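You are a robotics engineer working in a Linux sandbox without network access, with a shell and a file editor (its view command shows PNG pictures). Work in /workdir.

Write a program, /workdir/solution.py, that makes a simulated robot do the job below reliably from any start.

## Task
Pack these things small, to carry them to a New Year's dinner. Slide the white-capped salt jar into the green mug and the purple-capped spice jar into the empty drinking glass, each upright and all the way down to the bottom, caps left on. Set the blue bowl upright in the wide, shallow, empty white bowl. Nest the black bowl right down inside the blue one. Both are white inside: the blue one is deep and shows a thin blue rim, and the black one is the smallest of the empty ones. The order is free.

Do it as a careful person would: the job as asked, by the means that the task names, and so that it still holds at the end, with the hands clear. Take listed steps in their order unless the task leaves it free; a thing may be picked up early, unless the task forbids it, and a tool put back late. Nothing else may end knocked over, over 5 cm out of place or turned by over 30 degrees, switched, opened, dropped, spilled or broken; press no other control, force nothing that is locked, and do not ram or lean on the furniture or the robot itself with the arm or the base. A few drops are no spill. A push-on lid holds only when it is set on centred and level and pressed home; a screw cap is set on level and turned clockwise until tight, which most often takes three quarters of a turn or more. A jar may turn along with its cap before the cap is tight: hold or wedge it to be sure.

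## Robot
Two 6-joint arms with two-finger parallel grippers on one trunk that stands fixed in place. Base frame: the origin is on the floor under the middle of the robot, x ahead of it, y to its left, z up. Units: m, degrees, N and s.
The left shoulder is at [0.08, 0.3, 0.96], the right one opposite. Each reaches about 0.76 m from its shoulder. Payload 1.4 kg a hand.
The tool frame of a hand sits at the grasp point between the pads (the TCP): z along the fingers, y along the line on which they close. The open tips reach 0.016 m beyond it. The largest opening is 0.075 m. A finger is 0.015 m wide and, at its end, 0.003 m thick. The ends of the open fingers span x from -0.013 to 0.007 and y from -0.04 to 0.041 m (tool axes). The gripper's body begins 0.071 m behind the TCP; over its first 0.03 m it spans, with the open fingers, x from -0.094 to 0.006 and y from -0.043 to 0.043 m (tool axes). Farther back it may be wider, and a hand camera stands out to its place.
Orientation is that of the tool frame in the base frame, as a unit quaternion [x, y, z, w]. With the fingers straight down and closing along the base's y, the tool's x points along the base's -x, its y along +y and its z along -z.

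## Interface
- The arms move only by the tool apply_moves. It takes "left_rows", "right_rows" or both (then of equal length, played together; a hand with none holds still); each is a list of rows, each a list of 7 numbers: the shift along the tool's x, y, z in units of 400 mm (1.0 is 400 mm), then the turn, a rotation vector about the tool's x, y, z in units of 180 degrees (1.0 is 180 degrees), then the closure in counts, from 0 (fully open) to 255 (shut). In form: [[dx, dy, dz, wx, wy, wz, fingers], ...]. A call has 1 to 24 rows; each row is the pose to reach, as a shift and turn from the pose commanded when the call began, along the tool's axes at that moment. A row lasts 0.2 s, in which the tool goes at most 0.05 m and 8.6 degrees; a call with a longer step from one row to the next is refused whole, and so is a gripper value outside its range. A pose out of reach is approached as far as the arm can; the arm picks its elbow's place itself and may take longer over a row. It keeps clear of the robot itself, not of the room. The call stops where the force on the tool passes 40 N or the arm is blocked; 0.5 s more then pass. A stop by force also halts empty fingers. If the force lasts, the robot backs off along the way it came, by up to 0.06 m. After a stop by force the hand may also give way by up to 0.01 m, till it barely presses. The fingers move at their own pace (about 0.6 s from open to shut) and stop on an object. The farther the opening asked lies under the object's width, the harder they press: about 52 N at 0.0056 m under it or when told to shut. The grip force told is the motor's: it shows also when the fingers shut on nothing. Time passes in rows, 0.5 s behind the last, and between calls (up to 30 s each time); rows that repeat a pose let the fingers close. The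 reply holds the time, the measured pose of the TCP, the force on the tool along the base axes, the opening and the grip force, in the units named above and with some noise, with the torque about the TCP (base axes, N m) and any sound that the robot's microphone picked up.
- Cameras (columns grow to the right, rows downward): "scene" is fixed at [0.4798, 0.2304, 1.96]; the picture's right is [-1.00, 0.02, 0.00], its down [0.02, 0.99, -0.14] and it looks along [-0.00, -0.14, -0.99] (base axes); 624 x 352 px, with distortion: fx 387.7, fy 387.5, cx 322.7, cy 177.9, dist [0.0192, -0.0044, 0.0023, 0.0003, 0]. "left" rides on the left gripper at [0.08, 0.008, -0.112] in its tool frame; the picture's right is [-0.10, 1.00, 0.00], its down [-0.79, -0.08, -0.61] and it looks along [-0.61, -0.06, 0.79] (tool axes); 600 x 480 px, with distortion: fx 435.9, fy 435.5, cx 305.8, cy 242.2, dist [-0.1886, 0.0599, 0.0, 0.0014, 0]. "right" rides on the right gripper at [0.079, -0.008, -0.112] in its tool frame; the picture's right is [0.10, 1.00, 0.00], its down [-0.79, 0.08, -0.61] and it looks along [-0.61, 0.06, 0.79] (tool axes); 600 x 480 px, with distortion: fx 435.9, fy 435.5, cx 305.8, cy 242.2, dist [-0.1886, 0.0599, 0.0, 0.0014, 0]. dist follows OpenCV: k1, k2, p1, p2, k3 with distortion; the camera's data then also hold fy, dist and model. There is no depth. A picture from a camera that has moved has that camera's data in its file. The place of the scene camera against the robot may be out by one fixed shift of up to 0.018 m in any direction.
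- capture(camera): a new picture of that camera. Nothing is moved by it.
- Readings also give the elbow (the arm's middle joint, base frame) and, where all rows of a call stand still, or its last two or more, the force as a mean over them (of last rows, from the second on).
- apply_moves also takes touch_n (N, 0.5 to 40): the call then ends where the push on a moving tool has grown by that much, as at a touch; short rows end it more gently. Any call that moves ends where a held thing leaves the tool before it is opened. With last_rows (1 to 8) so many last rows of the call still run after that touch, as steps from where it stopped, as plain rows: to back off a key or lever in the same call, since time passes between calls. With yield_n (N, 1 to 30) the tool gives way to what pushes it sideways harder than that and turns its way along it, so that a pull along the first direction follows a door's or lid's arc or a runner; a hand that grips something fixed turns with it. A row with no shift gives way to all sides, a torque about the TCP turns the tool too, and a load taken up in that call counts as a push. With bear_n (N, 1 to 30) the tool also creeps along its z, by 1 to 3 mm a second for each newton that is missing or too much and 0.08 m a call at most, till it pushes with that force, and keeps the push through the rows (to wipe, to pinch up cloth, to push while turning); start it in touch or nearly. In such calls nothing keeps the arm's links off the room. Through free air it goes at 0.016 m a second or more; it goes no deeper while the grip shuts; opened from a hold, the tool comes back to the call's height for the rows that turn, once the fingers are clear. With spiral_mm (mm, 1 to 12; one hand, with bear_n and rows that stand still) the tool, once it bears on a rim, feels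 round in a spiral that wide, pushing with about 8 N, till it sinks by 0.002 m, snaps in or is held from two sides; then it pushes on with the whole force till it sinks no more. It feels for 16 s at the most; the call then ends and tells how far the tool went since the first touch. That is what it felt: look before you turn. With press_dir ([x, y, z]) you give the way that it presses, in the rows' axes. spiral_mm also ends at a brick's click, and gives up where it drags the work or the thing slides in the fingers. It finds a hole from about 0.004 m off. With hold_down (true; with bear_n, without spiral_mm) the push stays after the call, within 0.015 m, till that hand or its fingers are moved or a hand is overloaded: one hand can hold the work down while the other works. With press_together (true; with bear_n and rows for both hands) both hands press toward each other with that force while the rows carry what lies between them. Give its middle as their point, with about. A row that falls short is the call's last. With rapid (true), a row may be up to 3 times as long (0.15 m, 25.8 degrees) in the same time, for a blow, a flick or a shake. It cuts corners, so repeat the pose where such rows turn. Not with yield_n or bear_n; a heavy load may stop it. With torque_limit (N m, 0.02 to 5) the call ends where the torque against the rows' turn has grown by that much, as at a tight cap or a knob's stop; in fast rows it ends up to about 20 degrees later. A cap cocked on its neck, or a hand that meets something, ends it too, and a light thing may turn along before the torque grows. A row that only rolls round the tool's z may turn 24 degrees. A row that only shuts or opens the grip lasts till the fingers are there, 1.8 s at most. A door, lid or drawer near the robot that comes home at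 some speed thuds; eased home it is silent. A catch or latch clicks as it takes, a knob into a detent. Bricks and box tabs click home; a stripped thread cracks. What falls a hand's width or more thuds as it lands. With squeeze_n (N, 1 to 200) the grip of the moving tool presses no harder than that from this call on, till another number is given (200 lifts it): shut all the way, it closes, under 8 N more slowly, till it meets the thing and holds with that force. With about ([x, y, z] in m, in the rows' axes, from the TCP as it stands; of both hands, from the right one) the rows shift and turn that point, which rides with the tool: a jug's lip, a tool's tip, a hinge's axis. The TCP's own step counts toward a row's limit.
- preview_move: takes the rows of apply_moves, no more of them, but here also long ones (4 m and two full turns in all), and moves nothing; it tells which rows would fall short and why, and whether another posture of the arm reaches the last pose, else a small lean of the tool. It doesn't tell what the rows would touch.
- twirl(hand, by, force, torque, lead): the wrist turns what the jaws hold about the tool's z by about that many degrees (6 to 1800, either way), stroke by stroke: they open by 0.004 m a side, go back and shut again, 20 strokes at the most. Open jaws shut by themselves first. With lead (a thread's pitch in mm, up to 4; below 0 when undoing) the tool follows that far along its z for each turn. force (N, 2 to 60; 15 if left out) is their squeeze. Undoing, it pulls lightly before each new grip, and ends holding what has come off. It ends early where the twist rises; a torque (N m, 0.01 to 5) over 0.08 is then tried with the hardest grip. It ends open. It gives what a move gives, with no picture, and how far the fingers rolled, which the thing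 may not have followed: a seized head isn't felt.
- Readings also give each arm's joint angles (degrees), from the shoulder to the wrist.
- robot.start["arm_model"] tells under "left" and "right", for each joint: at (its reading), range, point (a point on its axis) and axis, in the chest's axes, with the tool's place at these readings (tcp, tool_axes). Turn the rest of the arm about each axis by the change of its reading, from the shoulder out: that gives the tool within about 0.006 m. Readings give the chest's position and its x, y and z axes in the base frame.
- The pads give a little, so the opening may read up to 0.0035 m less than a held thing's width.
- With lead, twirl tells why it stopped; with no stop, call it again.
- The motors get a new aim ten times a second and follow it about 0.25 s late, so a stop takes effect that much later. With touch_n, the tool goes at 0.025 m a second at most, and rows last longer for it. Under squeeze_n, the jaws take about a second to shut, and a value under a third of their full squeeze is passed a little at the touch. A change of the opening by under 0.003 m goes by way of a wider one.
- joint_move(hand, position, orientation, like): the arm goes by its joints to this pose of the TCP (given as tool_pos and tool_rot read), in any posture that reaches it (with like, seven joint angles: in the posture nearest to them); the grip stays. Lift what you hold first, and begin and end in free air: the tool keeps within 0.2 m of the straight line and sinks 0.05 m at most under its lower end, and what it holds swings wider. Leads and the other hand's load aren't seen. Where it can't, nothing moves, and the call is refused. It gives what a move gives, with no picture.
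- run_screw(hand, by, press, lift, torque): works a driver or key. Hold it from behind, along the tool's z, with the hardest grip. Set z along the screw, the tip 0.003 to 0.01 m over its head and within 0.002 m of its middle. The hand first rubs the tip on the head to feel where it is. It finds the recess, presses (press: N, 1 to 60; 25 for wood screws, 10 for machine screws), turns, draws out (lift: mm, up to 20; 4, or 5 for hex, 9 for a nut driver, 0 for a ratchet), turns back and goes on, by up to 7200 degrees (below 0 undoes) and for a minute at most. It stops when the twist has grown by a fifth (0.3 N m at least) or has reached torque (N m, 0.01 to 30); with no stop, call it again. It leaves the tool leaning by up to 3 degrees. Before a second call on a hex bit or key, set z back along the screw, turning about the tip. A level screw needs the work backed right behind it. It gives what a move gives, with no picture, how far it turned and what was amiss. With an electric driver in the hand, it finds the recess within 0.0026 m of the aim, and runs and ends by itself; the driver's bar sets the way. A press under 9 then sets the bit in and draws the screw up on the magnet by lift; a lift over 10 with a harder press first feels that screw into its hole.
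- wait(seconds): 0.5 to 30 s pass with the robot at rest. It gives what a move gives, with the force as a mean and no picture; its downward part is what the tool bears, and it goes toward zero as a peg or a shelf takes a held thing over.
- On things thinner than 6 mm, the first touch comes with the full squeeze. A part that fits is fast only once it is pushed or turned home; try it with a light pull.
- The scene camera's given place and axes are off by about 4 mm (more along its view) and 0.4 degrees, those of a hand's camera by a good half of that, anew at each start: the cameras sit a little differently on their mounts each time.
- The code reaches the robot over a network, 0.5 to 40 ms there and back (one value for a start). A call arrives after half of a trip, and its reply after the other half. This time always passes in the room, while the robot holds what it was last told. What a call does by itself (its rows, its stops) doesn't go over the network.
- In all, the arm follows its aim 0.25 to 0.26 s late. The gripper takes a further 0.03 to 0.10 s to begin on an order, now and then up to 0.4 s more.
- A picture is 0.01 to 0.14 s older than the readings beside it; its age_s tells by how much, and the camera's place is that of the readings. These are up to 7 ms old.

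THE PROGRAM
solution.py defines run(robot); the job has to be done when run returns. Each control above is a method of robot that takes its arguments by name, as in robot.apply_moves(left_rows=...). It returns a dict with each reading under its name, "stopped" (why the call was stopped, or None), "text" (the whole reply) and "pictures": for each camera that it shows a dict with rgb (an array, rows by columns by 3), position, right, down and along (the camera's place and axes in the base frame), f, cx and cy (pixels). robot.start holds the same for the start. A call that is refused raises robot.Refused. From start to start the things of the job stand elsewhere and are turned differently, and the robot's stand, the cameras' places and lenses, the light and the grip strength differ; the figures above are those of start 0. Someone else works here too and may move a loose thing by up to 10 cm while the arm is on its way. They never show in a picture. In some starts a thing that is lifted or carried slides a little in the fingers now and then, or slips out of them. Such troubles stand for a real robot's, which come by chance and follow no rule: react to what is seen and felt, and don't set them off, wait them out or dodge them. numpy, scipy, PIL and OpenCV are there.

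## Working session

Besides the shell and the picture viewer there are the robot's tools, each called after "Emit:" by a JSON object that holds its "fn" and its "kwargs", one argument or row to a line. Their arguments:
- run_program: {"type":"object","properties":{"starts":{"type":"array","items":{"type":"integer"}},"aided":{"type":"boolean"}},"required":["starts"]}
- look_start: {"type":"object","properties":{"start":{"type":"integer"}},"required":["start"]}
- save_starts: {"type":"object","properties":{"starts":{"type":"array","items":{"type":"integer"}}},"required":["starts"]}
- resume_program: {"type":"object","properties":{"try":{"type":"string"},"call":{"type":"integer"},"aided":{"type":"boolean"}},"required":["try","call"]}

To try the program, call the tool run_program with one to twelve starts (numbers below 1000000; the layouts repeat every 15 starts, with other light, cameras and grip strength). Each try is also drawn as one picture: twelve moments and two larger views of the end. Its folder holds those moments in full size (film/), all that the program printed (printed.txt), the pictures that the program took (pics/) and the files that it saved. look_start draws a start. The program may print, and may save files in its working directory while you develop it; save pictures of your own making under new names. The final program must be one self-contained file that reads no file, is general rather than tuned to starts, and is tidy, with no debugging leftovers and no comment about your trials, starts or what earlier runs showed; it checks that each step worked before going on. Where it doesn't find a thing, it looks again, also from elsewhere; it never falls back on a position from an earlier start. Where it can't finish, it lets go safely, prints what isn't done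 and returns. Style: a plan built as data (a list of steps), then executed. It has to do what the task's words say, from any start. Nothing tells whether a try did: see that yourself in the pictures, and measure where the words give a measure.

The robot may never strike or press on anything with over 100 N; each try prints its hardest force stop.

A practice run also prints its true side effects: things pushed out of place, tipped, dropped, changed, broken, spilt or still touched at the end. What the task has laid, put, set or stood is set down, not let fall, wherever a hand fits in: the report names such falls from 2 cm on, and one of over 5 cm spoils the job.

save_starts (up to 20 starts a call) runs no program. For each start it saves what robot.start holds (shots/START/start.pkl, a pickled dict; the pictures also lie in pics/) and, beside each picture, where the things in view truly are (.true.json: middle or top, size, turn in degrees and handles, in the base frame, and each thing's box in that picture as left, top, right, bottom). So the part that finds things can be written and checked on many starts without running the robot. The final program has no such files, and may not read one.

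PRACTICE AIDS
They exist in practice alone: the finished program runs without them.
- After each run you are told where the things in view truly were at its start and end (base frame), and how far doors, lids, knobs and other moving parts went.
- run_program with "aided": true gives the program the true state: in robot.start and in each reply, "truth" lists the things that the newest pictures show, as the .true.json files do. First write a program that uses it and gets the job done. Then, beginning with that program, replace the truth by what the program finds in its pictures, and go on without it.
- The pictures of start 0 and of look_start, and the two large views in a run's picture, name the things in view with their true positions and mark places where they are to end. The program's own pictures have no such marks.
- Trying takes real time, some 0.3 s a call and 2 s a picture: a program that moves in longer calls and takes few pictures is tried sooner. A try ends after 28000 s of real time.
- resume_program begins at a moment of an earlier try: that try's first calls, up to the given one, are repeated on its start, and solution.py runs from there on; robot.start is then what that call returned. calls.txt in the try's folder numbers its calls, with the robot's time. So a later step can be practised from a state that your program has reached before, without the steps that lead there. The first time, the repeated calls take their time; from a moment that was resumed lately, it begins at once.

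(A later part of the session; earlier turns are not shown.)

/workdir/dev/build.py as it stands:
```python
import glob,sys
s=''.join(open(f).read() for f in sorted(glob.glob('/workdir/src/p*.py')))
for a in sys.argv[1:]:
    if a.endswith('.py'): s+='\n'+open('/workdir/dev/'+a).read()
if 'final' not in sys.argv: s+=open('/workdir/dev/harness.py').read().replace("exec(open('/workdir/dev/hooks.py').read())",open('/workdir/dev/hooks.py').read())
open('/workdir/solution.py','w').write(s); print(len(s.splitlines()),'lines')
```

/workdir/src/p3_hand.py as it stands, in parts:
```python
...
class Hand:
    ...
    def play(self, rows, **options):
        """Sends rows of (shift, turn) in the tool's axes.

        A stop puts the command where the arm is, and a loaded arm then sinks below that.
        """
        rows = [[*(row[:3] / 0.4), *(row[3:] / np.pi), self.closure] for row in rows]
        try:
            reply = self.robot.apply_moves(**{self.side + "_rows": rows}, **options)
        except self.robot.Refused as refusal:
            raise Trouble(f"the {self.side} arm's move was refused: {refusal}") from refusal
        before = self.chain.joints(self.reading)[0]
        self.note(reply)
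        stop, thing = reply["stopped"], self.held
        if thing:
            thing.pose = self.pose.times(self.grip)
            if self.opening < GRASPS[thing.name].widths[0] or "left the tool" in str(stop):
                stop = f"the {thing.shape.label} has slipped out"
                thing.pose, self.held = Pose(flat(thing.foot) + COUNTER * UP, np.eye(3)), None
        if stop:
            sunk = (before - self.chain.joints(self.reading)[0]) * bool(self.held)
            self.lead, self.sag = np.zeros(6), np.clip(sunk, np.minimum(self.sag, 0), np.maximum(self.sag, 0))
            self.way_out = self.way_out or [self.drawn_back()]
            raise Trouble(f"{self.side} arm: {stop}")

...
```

```bash
cd /workdir && nproc; R=$(ls runs/*/cases.pkl | cut -d/ -f2 | grep -E "^(021|022|034|045|049)"); echo $R | xargs -n 8 -P 4 sh -c 'OMP_NUM_THREADS=1 timeout 540 python3 dev/t_pile.py "$@" > /tmp/pile_$1.txt 2>&1' _; cat /tmp/pile_*.txt | grep -v "^(" ; cat /tmp/pile_*.txt | grep "^(" | awk '{n=$NF; $NF=""; a[$0]+=n} END{for(k in a) print k,a[k]}' | sort
```

```text
2
('glass+spice', 'found', True)  337
('glass+spice', 'still', True)  343
('mug+salt', 'found', True)  8
('mug+salt', 'still', True)  8
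('white+blue', 'found', False)  5
('white+blue', 'found', True)  62
('white+blue', 'still', True)  120
('white+blue+black', 'found', True)  117
('white+blue+black', 'still', True)  141
```

```bash
cd /workdir && python3 dev/build.py final && cp solution.py dev/final_v7.py && cp -r src dev/src_bak11 && awk 'length>120' solution.py; grep -nEi "debug|truth|open\(|dbg|start [0-9]|trial" solution.py; python3 -c "import ast;ast.parse(open('solution.py').read())"; md5sum solution.py
```

```text
2154 lines
999784e395c95fa0c01c7fdf2c0e5fe9  solution.py
```

Emit:
{"fn": "run_program", "kwargs": {
  "starts": [229,230,231,232,233,234,235,236]
}}

```text
start 229: the program ran to its end; ended at 446 s after 340 calls; force stops 0; side effects: pasta bowl was pushed out of place; picture: runs/052_start229/film.png
truly, at the start (base frame, m): coarse salt jar middle [0.665, -0.19, 0.954], turned -90.0 degrees; mug middle [0.74, -0.025, 0.961], turned 20.0 degrees; garlic powder jar middle [0.696, 0.172, 0.957], turned -131.0 degrees; tumbler middle [0.653, 0.272, 0.96], turned -8.0 degrees; noodle bowl middle [0.503, -0.21, 0.956], turned 89.0 degrees; pasta bowl middle [0.504, 0.05, 0.936], turned -85.0 degrees; cereal bowl middle [0.494, 0.395, 0.948], turned 61.0 degrees; top drawer middle [0.628, -0.249, 0.784], slid to 0.0 (shut 0.0, open 0.475); coarse salt cap middle [0.665, -0.19, 0.989], turned -90.0 degrees; pan cupboard door middle [0.429, 0.241, 0.513], turned to 0.0 degrees (shut 0.0, open 108.0); second drawer middle [0.628, -0.249, 0.639], slid to 0.0 (shut 0.0, open 0.475); black pepper jar middle [0.725, -0.265, 0.957], turned -70.0 degrees; garlic powder cap middle [0.696, 0.172, 0.995], turned -131.0 degrees; black pepper cap middle [0.725, -0.265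, 0.995], turned -70.0 degrees; teaspoon middle [0.545, -0.641, 0.921], turned -90.0 degrees
truly, at the end (base frame, m): coarse salt jar middle [0.73, -0.03, 0.961], turned -78.0 degrees; mug middle [0.741, -0.025, 0.961], turned 20.0 degrees; garlic powder jar middle [0.658, 0.269, 0.969], turned -105.0 degrees; tumbler middle [0.653, 0.272, 0.96], turned -8.0 degrees; noodle bowl middle [0.501, 0.209, 0.963], turned 170.0 degrees; pasta bowl middle [0.5, 0.208, 0.936], turned -96.0 degrees; cereal bowl middle [0.503, 0.209, 0.973], turned 42.0 degrees; oven mode dial middle [0.367, -0.63, 0.812], turned to 0.0 degrees (shut 0.0, open 270.0)
truly, parts that move: top drawer slides from 0 (shut) to 475 (open) mm: 0 at the start, 0 to 0 on the way, 0 at the end; pan cupboard door turns from 0 (shut) to 108 (open) degrees: 0 at the start, 0 to 0 on the way, 0 at the end; second drawer slides from 0 (shut) to 475 (open) mm: 0 at the start, 0 to 0 on the way, 0 at the end; oven mode dial turns from 0 (shut) to 270 (open) degrees: 0 at the start, 0 to 0 on the way, 0 at the end; rear left burner knob turns from 0 (shut) to 150 (open) degrees: 0 at the start, 0 to 0 on the way, 0 at the end; pepper mill crank turns from 0 (shut) to 360 (open) degrees: 0 at the start, 0 to 0 on the way, 0 at the end; kitchen scale tare button slides from 0 (shut) to 2 (open) mm: -0 at the start, -0 to -0 on the way, -0 at the end; front left burner knob turns from 0 (shut) to 150 (open) degrees: 0 at the start, 0 to 0 on the way, 0 at the end
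the blue bowl has pried the fingers apart
the white bowl has moved
the blue bowl has swung down in the fingers

start 230: the program ran to its end; ended at 465 s after 338 calls; force stops 0; side effects: none; picture: runs/052_start230/film.png
truly, at the start (base frame, m): coarse salt jar middle [0.665, -0.09, 0.954], turned -90.0 degrees; mug middle [0.745, 0.132, 0.961], turned 98.0 degrees; garlic powder jar middle [0.706, 0.238, 0.957], turned -74.0 degrees; tumbler middle [0.643, 0.428, 0.96], turned 0.0 degrees; noodle bowl middle [0.496, -0.132, 0.956], turned 122.0 degrees; pasta bowl middle [0.53, 0.16, 0.936], turned -90.0 degrees; cereal bowl middle [0.493, 0.378, 0.948], turned -6.0 degrees; teaspoon middle [0.545, -0.541, 0.921], turned -90.0 degrees; top drawer middle [0.628, -0.149, 0.784], slid to 0.0 (shut 0.0, open 0.475); pan cupboard door middle [0.429, 0.341, 0.513], turned to 0.0 degrees (shut 0.0, open 108.0); garlic powder cap middle [0.706, 0.238, 0.995], turned -74.0 degrees; rear left burner knob middle [0.719, -0.393, 0.925], turned to 0.0 degrees (shut 0.0, open 150.0); coarse salt cap middle [0.665, -0.09, 0.989], turned -90.0 degrees; second drawer middle [0.628, -0.149, 0.639], slid to 0.0 (shut 0.0, open 0.475); black pepper jar middle [0.725, -0.165, 0.957], turned -70.0 degrees
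truly, at the end (base frame, m): coarse salt jar middle [0.75, 0.114, 0.961], turned -93.0 degrees; mug middle [0.742, 0.132, 0.961], turned 101.0 degrees; garlic powder jar middle [0.641, 0.432, 0.969], turned -62.0 degrees; tumbler middle [0.643, 0.428, 0.96], turned 0.0 degrees; noodle bowl middle [0.527, 0.163, 0.963], turned 148.0 degrees; pasta bowl middle [0.53, 0.16, 0.936], turned -90.0 degrees; cereal bowl middle [0.527, 0.165, 0.972], turned -29.0 degrees; teaspoon middle [0.545, -0.541, 0.921], turned -90.0 degrees; rice glass middle [0.54, -0.65, 0.96], turned -90.0 degrees; garlic powder cap middle [0.641, 0.432, 1.007], turned -62.0 degrees
truly, parts that move: top drawer slides from 0 (shut) to 475 (open) mm: 0 at the start, 0 to 0 on the way, 0 at the end; pan cupboard door turns from 0 (shut) to 108 (open) degrees: 0 at the start, 0 to 0 on the way, 0 at the end; rear left burner knob turns from 0 (shut) to 150 (open) degrees: 0 at the start, 0 to 0 on the way, 0 at the end; second drawer slides from 0 (shut) to 475 (open) mm: 0 at the start, 0 to 0 on the way, 0 at the end; oven mode dial turns from 0 (shut) to 270 (open) degrees: 0 at the start, 0 to 0 on the way, 0 at the end; pepper mill crank turns from 0 (shut) to 360 (open) degrees: 0 at the start, 0 to 0 on the way, 0 at the end; kitchen scale tare button slides from 0 (shut) to 2 (open) mm: -0 at the start, -0 to -0 on the way, -0 at the end; front left burner knob turns from 0 (shut) to 150 (open) degrees: 0 at the start, 0 to 0 on the way, 0 at the end
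the fingers haven't taken the black bowl well

start 231: the program ran to its end; ended at 419 s after 303 calls; force stops 0; side effects: none; picture: runs/052_start231/film.png
truly, at the start (base frame, m): coarse salt jar middle [0.665, -0.09, 0.954], turned -90.0 degrees; mug middle [0.724, 0.025, 0.961], turned 7.0 degrees; garlic powder jar middle [0.708, 0.246, 0.957], turned -89.0 degrees; tumbler middle [0.635, 0.395, 0.96], turned -104.0 degrees; noodle bowl middle [0.505, -0.159, 0.956], turned 80.0 degrees; pasta bowl middle [0.491, 0.187, 0.936], turned 92.0 degrees; cereal bowl middle [0.469, 0.425, 0.948], turned 70.0 degrees; teaspoon middle [0.545, -0.541, 0.921], turned -90.0 degrees; top drawer middle [0.628, -0.149, 0.784], slid to 0.0 (shut 0.0, open 0.475); pan cupboard door middle [0.429, 0.341, 0.513], turned to 0.0 degrees (shut 0.0, open 108.0); garlic powder cap middle [0.708, 0.246, 0.995], turned -89.0 degrees; rice glass middle [0.54, -0.65, 0.96], turned -90.0 degrees; rear left burner knob middle [0.719, -0.393, 0.925], turned to 0.0 degrees (shut 0.0, open 150.0); coarse salt cap middle [0.665, -0.09, 0.989], turned -90.0 degrees; second drawer middle [0.628, -0.149, 0.639], slid to 0.0 (shut 0.0, open 0.475); black pepper jar middle [0.725, -0.165, 0.957], turned -70.0 degrees
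truly, at the end (base frame, m): coarse salt jar middle [0.715, 0.024, 0.961], turned -58.0 degrees; mug middle [0.726, 0.026, 0.961], turned 11.0 degrees; garlic powder jar middle [0.635, 0.396, 0.969], turned -30.0 degrees; tumbler middle [0.635, 0.395, 0.96], turned -104.0 degrees; noodle bowl middle [0.5, 0.19, 0.963], turned 85.0 degrees; pasta bowl middle [0.491, 0.187, 0.936], turned 92.0 degrees; cereal bowl middle [0.5, 0.19, 0.971], turned 25.0 degrees; oven mode dial middle [0.367, -0.53, 0.812], turned to 0.0 degrees (shut 0.0, open 270.0); teaspoon middle [0.545, -0.541, 0.921], turned -90.0 degrees; rice glass middle [0.54, -0.65, 0.96], turned -90.0 degrees; garlic powder cap middle [0.635, 0.396, 1.007], turned -30.0 degrees
truly, parts that move: top drawer slides from 0 (shut) to 475 (open) mm: 0 at the start, 0 to 0 on the way, 0 at the end; pan cupboard door turns from 0 (shut) to 108 (open) degrees: 0 at the start, 0 to 0 on the way, 0 at the end; rear left burner knob turns from 0 (shut) to 150 (open) degrees: 0 at the start, 0 to 0 on the way, 0 at the end; second drawer slides from 0 (shut) to 475 (open) mm: 0 at the start, 0 to 0 on the way, 0 at the end; oven mode dial turns from 0 (shut) to 270 (open) degrees: 0 at the start, 0 to 0 on the way, 0 at the end; pepper mill crank turns from 0 (shut) to 360 (open) degrees: 0 at the start, 0 to 0 on the way, 0 at the end; kitchen scale tare button slides from 0 (shut) to 2 (open) mm: -0 at the start, -0 to -0 on the way, -0 at the end; front left burner knob turns from 0 (shut) to 150 (open) degrees: 0 at the start, 0 to 0 on the way, 0 at the end
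the salt jar isn't at its place

start 232: the program ran to its end; ended at 343 s after 259 calls; force stops 0; side effects: none; picture: runs/052_start232/film.png
truly, at the start (base frame, m): coarse salt jar middle [0.615, -0.09, 0.954], turned -90.0 degrees; mug middle [0.687, 0.036, 0.961], turned 136.0 degrees; garlic powder jar middle [0.657, 0.209, 0.957], turned -126.0 degrees; tumbler middle [0.6, 0.41, 0.96], turned -90.0 degrees; noodle bowl middle [0.458, -0.129, 0.956], turned -173.0 degrees; pasta bowl middle [0.48, 0.16, 0.936], turned -90.0 degrees; cereal bowl middle [0.453, 0.467, 0.948], turned 173.0 degrees; oven mode dial middle [0.317, -0.53, 0.812], turned to 0.0 degrees (shut 0.0, open 270.0); teaspoon middle [0.495, -0.541, 0.921], turned -90.0 degrees; rice glass middle [0.49, -0.65, 0.96], turned -90.0 degrees; top drawer middle [0.578, -0.149, 0.784], slid to 0.0 (shut 0.0, open 0.475); rear left burner knob middle [0.669, -0.393, 0.925], turned to 0.0 degrees (shut 0.0, open 150.0); pan cupboard door middle [0.379, 0.341, 0.513], turned to 0.0 degrees (shut 0.0, open 108.0); front left burner knob middle [0.669, -0.493, 0.925], turned to 0.0 degrees (shut 0.0, open 150.0); garlic powder cap middle [0.657, 0.209, 0.995], turned -126.0 degrees; second drawer middle [0.578, -0.149, 0.639], slid to 0.0 (shut 0.0, open 0.475)
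truly, at the end (base frame, m): coarse salt jar middle [0.701, 0.026, 0.961], turned -84.0 degrees; mug middle [0.687, 0.037, 0.961], turned 135.0 degrees; tumbler middle [0.6, 0.41, 0.96], turned -90.0 degrees; noodle bowl middle [0.48, 0.163, 0.963], turned -147.0 degrees; pasta bowl middle [0.48, 0.16, 0.936], turned -90.0 degrees; cereal bowl middle [0.481, 0.163, 0.973], turned 124.0 degrees; oven mode dial middle [0.317, -0.53, 0.812], turned to 0.0 degrees (shut 0.0, open 270.0); teaspoon middle [0.495, -0.541, 0.921], turned -90.0 degrees; rice glass middle [0.49, -0.65, 0.96], turned -90.0 degrees; garlic powder cap middle [0.602, 0.413, 1.007], turned -60.0 degrees
truly, parts that move: oven mode dial turns from 0 (shut) to 270 (open) degrees: 0 at the start, 0 to 0 on the way, 0 at the end; top drawer slides from 0 (shut) to 475 (open) mm: 0 at the start, 0 to 0 on the way, 0 at the end; rear left burner knob turns from 0 (shut) to 150 (open) degrees: 0 at the start, 0 to 0 on the way, 0 at the end; pan cupboard door turns from 0 (shut) to 108 (open) degrees: 0 at the start, 0 to 0 on the way, 0 at the end; front left burner knob turns from 0 (shut) to 150 (open) degrees: 0 at the start, 0 to 0 on the way, 0 at the end; second drawer slides from 0 (shut) to 475 (open) mm: 0 at the start, 0 to 0 on the way, 0 at the end; pepper mill crank turns from 0 (shut) to 360 (open) degrees: 0 at the start, 0 to 0 on the way, 0 at the end; kitchen scale tare button slides from 0 (shut) to 2 (open) mm: -0 at the start, -0 to -0 on the way, -0 at the end

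start 233: the program ran to its end; ended at 460 s after 333 calls; force stops 0; side effects: none; picture: runs/052_start233/film.png
truly, at the start (base frame, m): coarse salt jar middle [0.665, -0.19, 0.954], turned -90.0 degrees; mug middle [0.747, 0.005, 0.961], turned -85.0 degrees; garlic powder jar middle [0.694, 0.152, 0.957], turned 136.0 degrees; tumbler middle [0.653, 0.353, 0.96], turned -9.0 degrees; noodle bowl middle [0.472, -0.196, 0.956], turned -2.0 degrees; pasta bowl middle [0.519, 0.042, 0.936], turned 93.0 degrees; cereal bowl middle [0.496, 0.359, 0.948], turned 96.0 degrees; oven mode dial middle [0.367, -0.63, 0.812], turned to 0.0 degrees (shut 0.0, open 270.0); top drawer middle [0.628, -0.249, 0.784], slid to 0.0 (shut 0.0, open 0.475); coarse salt cap middle [0.665, -0.19, 0.989], turned -90.0 degrees; pan cupboard door middle [0.429, 0.241, 0.513], turned to 0.0 degrees (shut 0.0, open 108.0); second drawer middle [0.628, -0.249, 0.639], slid to 0.0 (shut 0.0, open 0.475); black pepper jar middle [0.725, -0.265, 0.957], turned -70.0 degrees; garlic powder cap middle [0.694, 0.152, 0.995], turned 136.0 degrees; teaspoon middle [0.545, -0.641, 0.921], turned -90.0 degrees; black pepper cap middle [0.725, -0.265, 0.995], turned -70.0 degrees
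truly, at the end (base frame, m): coarse salt jar middle [0.754, 0.017, 0.961], turned -91.0 degrees; mug middle [0.749, 0.002, 0.961], turned -92.0 degrees; garlic powder jar middle [0.654, 0.353, 0.969], turned -153.0 degrees; tumbler middle [0.653, 0.353, 0.96], turned -9.0 degrees; noodle bowl middle [0.518, 0.041, 0.963], turned 31.0 degrees; pasta bowl middle [0.519, 0.042, 0.936], turned 93.0 degrees; cereal bowl middle [0.518, 0.039, 0.973], turned 57.0 degrees; oven mode dial middle [0.367, -0.63, 0.812], turned to 0.0 degrees (shut 0.0, open 270.0)
truly, parts that move: oven mode dial turns from 0 (shut) to 270 (open) degrees: 0 at the start, 0 to 0 on the way, 0 at the end; top drawer slides from 0 (shut) to 475 (open) mm: 0 at the start, 0 to 0 on the way, 0 at the end; pan cupboard door turns from 0 (shut) to 108 (open) degrees: 0 at the start, 0 to 0 on the way, 0 at the end; second drawer slides from 0 (shut) to 475 (open) mm: 0 at the start, 0 to 0 on the way, 0 at the end; pepper mill crank turns from 0 (shut) to 360 (open) degrees: 0 at the start, 0 to 0 on the way, 0 at the end; rear left burner knob turns from 0 (shut) to 150 (open) degrees: 0 at the start, 0 to 0 on the way, 0 at the end; kitchen scale tare button slides from 0 (shut) to 2 (open) mm: -0 at the start, -0 to -0 on the way, -0 at the end; front left burner knob turns from 0 (shut) to 150 (open) degrees: 0 at the start, 0 to 0 on the way, 0 at the end
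the blue bowl has moved

start 234: the program ran to its end; ended at 374 s after 266 calls; force stops 0; side effects: none; picture: runs/052_start234/film.png
truly, at the start (base frame, m): coarse salt jar middle [0.665, -0.29, 0.954], turned -90.0 degrees; mug middle [0.731, -0.075, 0.961], turned 101.0 degrees; garlic powder jar middle [0.682, 0.127, 0.957], turned -19.0 degrees; tumbler middle [0.65, 0.284, 0.96], turned -8.0 degrees; noodle bowl middle [0.52, -0.319, 0.956], turned -179.0 degrees; pasta bowl middle [0.53, -0.04, 0.936], turned -90.0 degrees; cereal bowl middle [0.464, 0.219, 0.948], turned 10.0 degrees; top drawer middle [0.628, -0.349, 0.784], slid to 0.0 (shut 0.0, open 0.475); coarse salt cap middle [0.665, -0.29, 0.989], turned -90.0 degrees; second drawer middle [0.628, -0.349, 0.639], slid to 0.0 (shut 0.0, open 0.475); pan cupboard door middle [0.429, 0.141, 0.513], turned to 0.0 degrees (shut 0.0, open 108.0); black pepper jar middle [0.725, -0.365, 0.957], turned -70.0 degrees; garlic powder cap middle [0.682, 0.127, 0.995], turned -19.0 degrees; black pepper cap middle [0.725, -0.365, 0.995], turned -70.0 degrees
truly, at the end (base frame, m): coarse salt jar middle [0.738, -0.087, 0.961], turned -51.0 degrees; mug middle [0.731, -0.073, 0.961], turned 101.0 degrees; garlic powder jar middle [0.65, 0.285, 0.969], turned -42.0 degrees; tumbler middle [0.65, 0.284, 0.96], turned -8.0 degrees; noodle bowl middle [0.529, -0.037, 0.963], turned -148.0 degrees; pasta bowl middle [0.53, -0.04, 0.936], turned -90.0 degrees; cereal bowl middle [0.531, -0.04, 0.972], turned -45.0 degrees
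truly, parts that move: top drawer slides from 0 (shut) to 475 (open) mm: 0 at the start, 0 to 0 on the way, 0 at the end; second drawer slides from 0 (shut) to 475 (open) mm: 0 at the start, 0 to 0 on the way, 0 at the end; pan cupboard door turns from 0 (shut) to 108 (open) degrees: 0 at the start, 0 to 0 on the way, 0 at the end; pepper mill crank turns from 0 (shut) to 360 (open) degrees: 0 at the start, 0 to 0 on the way, 0 at the end; rear left burner knob turns from 0 (shut) to 150 (open) degrees: 0 at the start, 0 to 0 on the way, 0 at the end; kitchen scale tare button slides from 0 (shut) to 2 (open) mm: -0 at the start, -0 to -0 on the way, -0 at the end; oven mode dial turns from 0 (shut) to 270 (open) degrees: 0 at the start, 0 to 0 on the way, 0 at the end

start 235: the program ran to its end; ended at 387 s after 279 calls; force stops 0; side effects: none; picture: runs/052_start235/film.png
truly, at the start (base frame, m): coarse salt jar middle [0.665, -0.29, 0.954], turned -90.0 degrees; mug middle [0.733, -0.082, 0.961], turned -140.0 degrees; garlic powder jar middle [0.682, 0.142, 0.957], turned 171.0 degrees; tumbler middle [0.631, 0.275, 0.96], turned -4.0 degrees; noodle bowl middle [0.501, -0.382, 0.956], turned -83.0 degrees; pasta bowl middle [0.502, -0.07, 0.936], turned -82.0 degrees; cereal bowl middle [0.48, 0.21, 0.948], turned 109.0 degrees; top drawer middle [0.628, -0.349, 0.784], slid to 0.0 (shut 0.0, open 0.475); coarse salt cap middle [0.665, -0.29, 0.989], turned -90.0 degrees; second drawer middle [0.628, -0.349, 0.639], slid to 0.0 (shut 0.0, open 0.475); garlic powder cap middle [0.682, 0.142, 0.995], turned 171.0 degrees; pan cupboard door middle [0.429, 0.141, 0.513], turned to 0.0 degrees (shut 0.0, open 108.0); black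 pepper jar middle [0.725, -0.365, 0.957], turned -70.0 degrees; black pepper cap middle [0.725, -0.365, 0.995], turned -70.0 degrees
truly, at the end (base frame, m): coarse salt jar middle [0.752, -0.066, 0.961], turned -58.0 degrees; mug middle [0.734, -0.081, 0.961], turned -143.0 degrees; garlic powder jar middle [0.633, 0.275, 0.969], turned 130.0 degrees; tumbler middle [0.631, 0.275, 0.96], turned -3.0 degrees; noodle bowl middle [0.499, -0.071, 0.963], turned -34.0 degrees; pasta bowl middle [0.502, -0.07, 0.936], turned -82.0 degrees; cereal bowl middle [0.5, -0.072, 0.972], turned 64.0 degrees
truly, parts that move: top drawer slides from 0 (shut) to 475 (open) mm: 0 at the start, 0 to 0 on the way, 0 at the end; second drawer slides from 0 (shut) to 475 (open) mm: 0 at the start, 0 to 0 on the way, 0 at the end; pan cupboard door turns from 0 (shut) to 108 (open) degrees: 0 at the start, 0 to 0 on the way, 0 at the end; rear left burner knob turns from 0 (shut) to 150 (open) degrees: 0 at the start, 0 to 0 on the way, 0 at the end; pepper mill crank turns from 0 (shut) to 360 (open) degrees: 0 at the start, 0 to 0 on the way, 0 at the end; kitchen scale tare button slides from 0 (shut) to 2 (open) mm: -0 at the start, -0 to -0 on the way, -0 at the end; oven mode dial turns from 0 (shut) to 270 (open) degrees: 0 at the start, 0 to 0 on the way, 0 at the end; front left burner knob turns from 0 (shut) to 150 (open) degrees: 0 at the start, 0 to 0 on the way, 0 at the end
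the blue bowl has moved

start 236: the program ran to its end; ended at 376 s after 282 calls; force stops 0; side effects: none; picture: runs/052_start236/film.png
truly, at the start (base frame, m): coarse salt jar middle [0.665, -0.09, 0.954], turned -90.0 degrees; mug middle [0.749, 0.073, 0.961], turned -11.0 degrees; tumbler middle [0.642, 0.41, 0.96], turned -70.0 degrees; noodle bowl middle [0.523, -0.084, 0.956], turned -95.0 degrees; pasta bowl middle [0.488, 0.196, 0.936], turned 87.0 degrees; cereal bowl middle [0.479, 0.479, 0.948], turned -67.0 degrees; oven mode dial middle [0.367, -0.53, 0.812], turned to 0.0 degrees (shut 0.0, open 270.0); teaspoon middle [0.545, -0.541, 0.921], turned -90.0 degrees; top drawer middle [0.628, -0.149, 0.784], slid to 0.0 (shut 0.0, open 0.475); pan cupboard door middle [0.429, 0.341, 0.513], turned to 0.0 degrees (shut 0.0, open 108.0); rear left burner knob middle [0.719, -0.393, 0.925], turned to 0.0 degrees (shut 0.0, open 150.0); rice glass middle [0.54, -0.65, 0.96], turned -90.0 degrees; coarse salt cap middle [0.665, -0.09, 0.989], turned -90.0 degrees; second drawer middle [0.628, -0.149, 0.639], slid to 0.0 (shut 0.0, open 0.475); black pepper jar middle [0.725, -0.165, 0.957], turned -70.0 degrees
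truly, at the end (base frame, m): coarse salt jar middle [0.732, 0.073, 0.961], turned -52.0 degrees; mug middle [0.749, 0.073, 0.961], turned -11.0 degrees; garlic powder jar middle [0.639, 0.406, 0.969], turned 76.0 degrees; tumbler middle [0.642, 0.41, 0.96], turned -70.0 degrees; noodle bowl middle [0.487, 0.195, 0.963], turned -53.0 degrees; pasta bowl middle [0.488, 0.196, 0.936], turned 87.0 degrees; cereal bowl middle [0.487, 0.196, 0.973], turned -88.0 degrees; oven mode dial middle [0.367, -0.53, 0.812], turned to 0.0 degrees (shut 0.0, open 270.0); teaspoon middle [0.545, -0.541, 0.921], turned -90.0 degrees; rice glass middle [0.54, -0.65, 0.96], turned -90.0 degrees; garlic powder cap middle [0.639, 0.406, 1.007], turned 76.0 degrees
truly, parts that move: oven mode dial turns from 0 (shut) to 270 (open) degrees: 0 at the start, 0 to 0 on the way, 0 at the end; top drawer slides from 0 (shut) to 475 (open) mm: 0 at the start, 0 to 0 on the way, 0 at the end; pan cupboard door turns from 0 (shut) to 108 (open) degrees: 0 at the start, 0 to 0 on the way, 0 at the end; rear left burner knob turns from 0 (shut) to 150 (open) degrees: 0 at the start, 0 to 0 on the way, 0 at the end; second drawer slides from 0 (shut) to 475 (open) mm: 0 at the start, 0 to 0 on the way, 0 at the end; pepper mill crank turns from 0 (shut) to 360 (open) degrees: 0 at the start, 0 to 0 on the way, 0 at the end; kitchen scale tare button slides from 0 (shut) to 2 (open) mm: -0 at the start, -0 to -0 on the way, -0 at the end; front left burner knob turns from 0 (shut) to 150 (open) degrees: 0 at the start, 0 to 0 on the way, 0 at the end
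the black bowl isn't at its place
```

```bash
cd /workdir; ls runs/052_start229/pics/*.png | sort -V | xargs -n1 basename | sed 's/.png//' | tr '\n' ' ' | cut -c400-1400; sed -n 108,175p runs/052_start229/calls.txt | sed 's/apply_moves/m/;s/capture/C/;s/ s / /' | tr '\n' ';'
```

```text
scene 134_right 141_scene 142_right 144_scene 145_right 149_scene 150_right 157_scene 158_right 159_scene 160_right 164_scene 165_right 166_scene 167_right 185_scene 186_scene 189_scene 190_right 196_scene 197_left 200_scene 201_left 203_scene 204_left 208_scene 209_left 212_scene 213_left 219_scene 220_left 225_scene 226_left 231_scene 232_left 234_scene 235_left 249_scene 250_scene 253_scene 254_left 259_scene 260_left 262_scene 263_left 267_scene 268_left 270_scene 271_left 277_scene 278_left 282_scene 283_left 287_scene 288_left 290_scene 291_left 307_scene 308_scene 311_scene 312_left 317_scene 318_right 322_scene 323_right 327_scene 328_right 330_scene 331_right 335_scene 336_right 338_scene 339_right 341_scene 342_right 358_scene 359_scene 362_scene 363_right 
108 157.9 m;109 159.4 m;110 159.5 C;111 159.5 C;112 161.3 m;113 162.6 m;114 162.7 C;115 162.7 C;116 165.5 m;117 167.6 m;118 169.1 m;119 170.7 m;120 172.0 m;121 172.1 C;122 172.1 C;123 174.4 m;124 174.4 C;125 174.4 C;126 176.5 m;127 178.1 m;128 179.6 m;129 179.6 C;130 179.7 C;131 181.4 m;132 182.8 m;133 184.1 m;134 185.5 m;135 186.6 m;136 187.8 m;137 187.8 C;138 187.8 C;139 188.7 C;140 188.8 C;141 191.0 m;142 192.5 m;143 193.9 m;144 193.9 C;145 194.0 C;146 194.8 C;147 194.8 C;148 198.1 m;149 199.4 m;150 200.9 m;151 202.4 m;152 203.8 m;153 204.9 m;154 207.1 m;155 209.2 m;156 210.4 m;157 211.9 m;158 213.1 m;159 214.3 m;160 215.2 m;161 219.6 m;162 220.6 m;163 220.6 C;164 220.7 C;165 224.3 m;166 225.3 m;167 225.3 C;168 225.4 C;169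 230.9 m;170 234.5 m;171 235.4 m;172 240.6 m;173 240.7 C;174 240.7 C;175 242.7 m;
```

View /workdir/runs/052_start229/film.png

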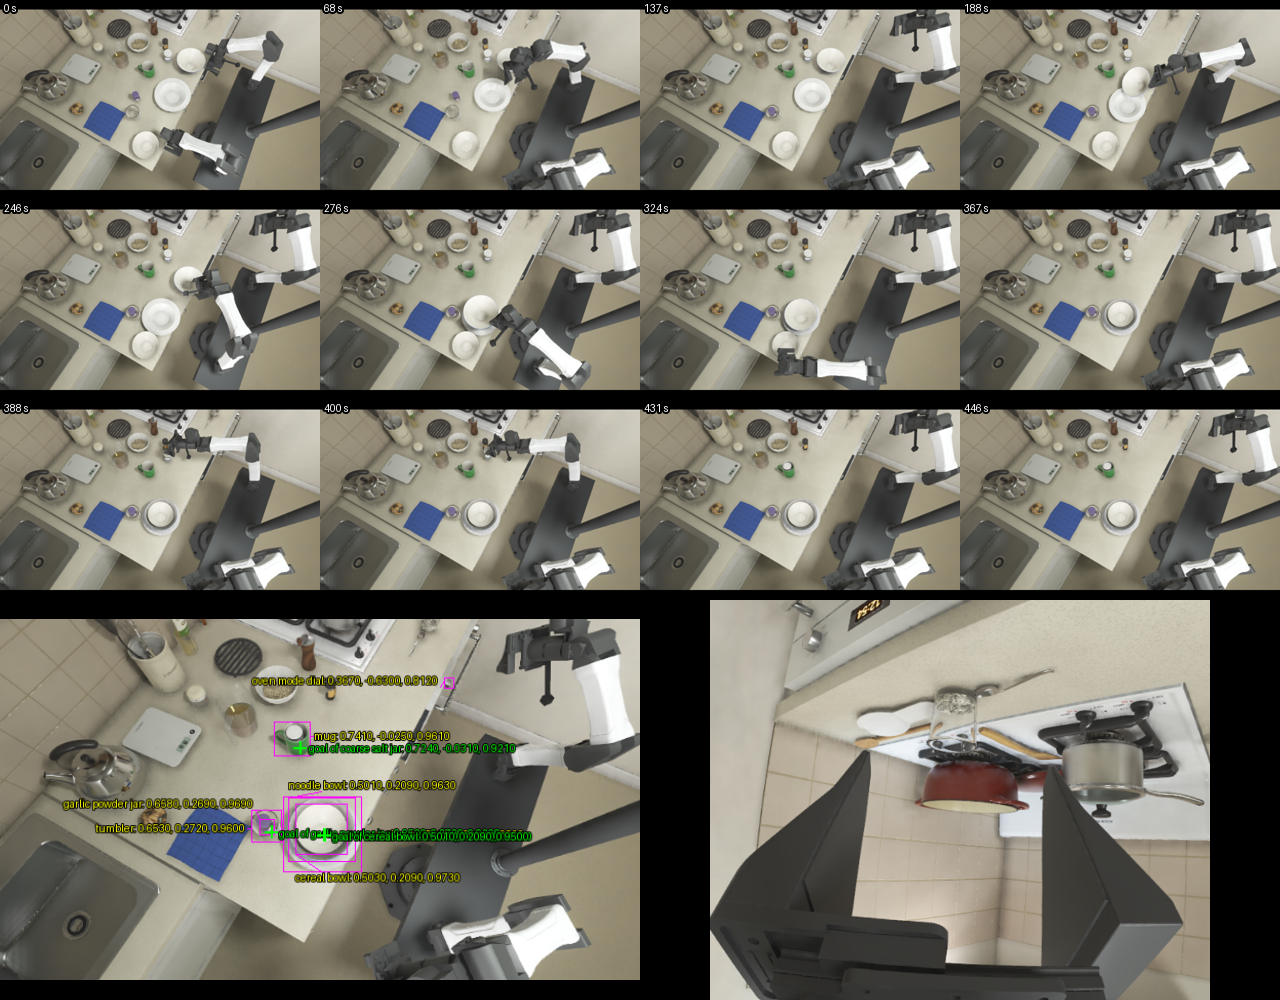

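```bash
cd /workdir; md5sum solution.py dev/final_v7.py; ls runs/052_start229 | head -30; ls runs/052_start229/pics | sed -n 100,200p | tr '\n' ' '; cat runs/052_start229/printed.txt
```

```text
999784e395c95fa0c01c7fdf2c0e5fe9  solution.py
999784e395c95fa0c01c7fdf2c0e5fe9  dev/final_v7.py
calls.txt
film
film.png
pics
printed.txt
solution.py
157_scene.png 158_right.json 158_right.png 159_scene.json 159_scene.png 160_right.json 160_right.png 164_scene.json 164_scene.png 165_right.json 165_right.png 166_scene.json 166_scene.png 167_right.json 167_right.png 185_scene.json 185_scene.png 186_scene.json 186_scene.png 189_scene.json 189_scene.png 190_right.json 190_right.png 196_scene.json 196_scene.png 197_left.json 197_left.png 200_scene.json 200_scene.png 201_left.json 201_left.png 203_scene.json 203_scene.png 204_left.json 204_left.png 208_scene.json 208_scene.png 209_left.json 209_left.png 212_scene.json 212_scene.png 213_left.json 213_left.png 219_scene.json 219_scene.png 220_left.json 220_left.png 225_scene.json 225_scene.png 226_left.json 226_left.png 231_scene.json 231_scene.png 232_left.json 232_left.png 234_scene.json 234_scene.png 235_left.json 235_left.png 249_scene.json 249_scene.png 250_scene.json 250_scene.png 253_scene.json 253_scene.png 254_left.json 254_left.png 259_scene.json 259_scene.png 260_left.json 260_left.png 262_scene.json 262_scene.png 263_left.json 263_left.png 267_scene.json 267_scene.png 268_left.json 268_left.png 270_scene.json 270_scene.png 271_left.json 271_left.png 277_scene.json 277_scene.png 278_left.json 278_left.png 282_scene.json 282_scene.png 283_left.json 283_left.png 287_scene.json 287_scene.png 288_left.json 288_left.png 290_scene.json 290_scene.png 291_left.json 291_left.png 307_scene.json 307_scene.png the blue bowl has pried the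 fingers apart
the white bowl has moved
the blue bowl has swung down in the fingers
```

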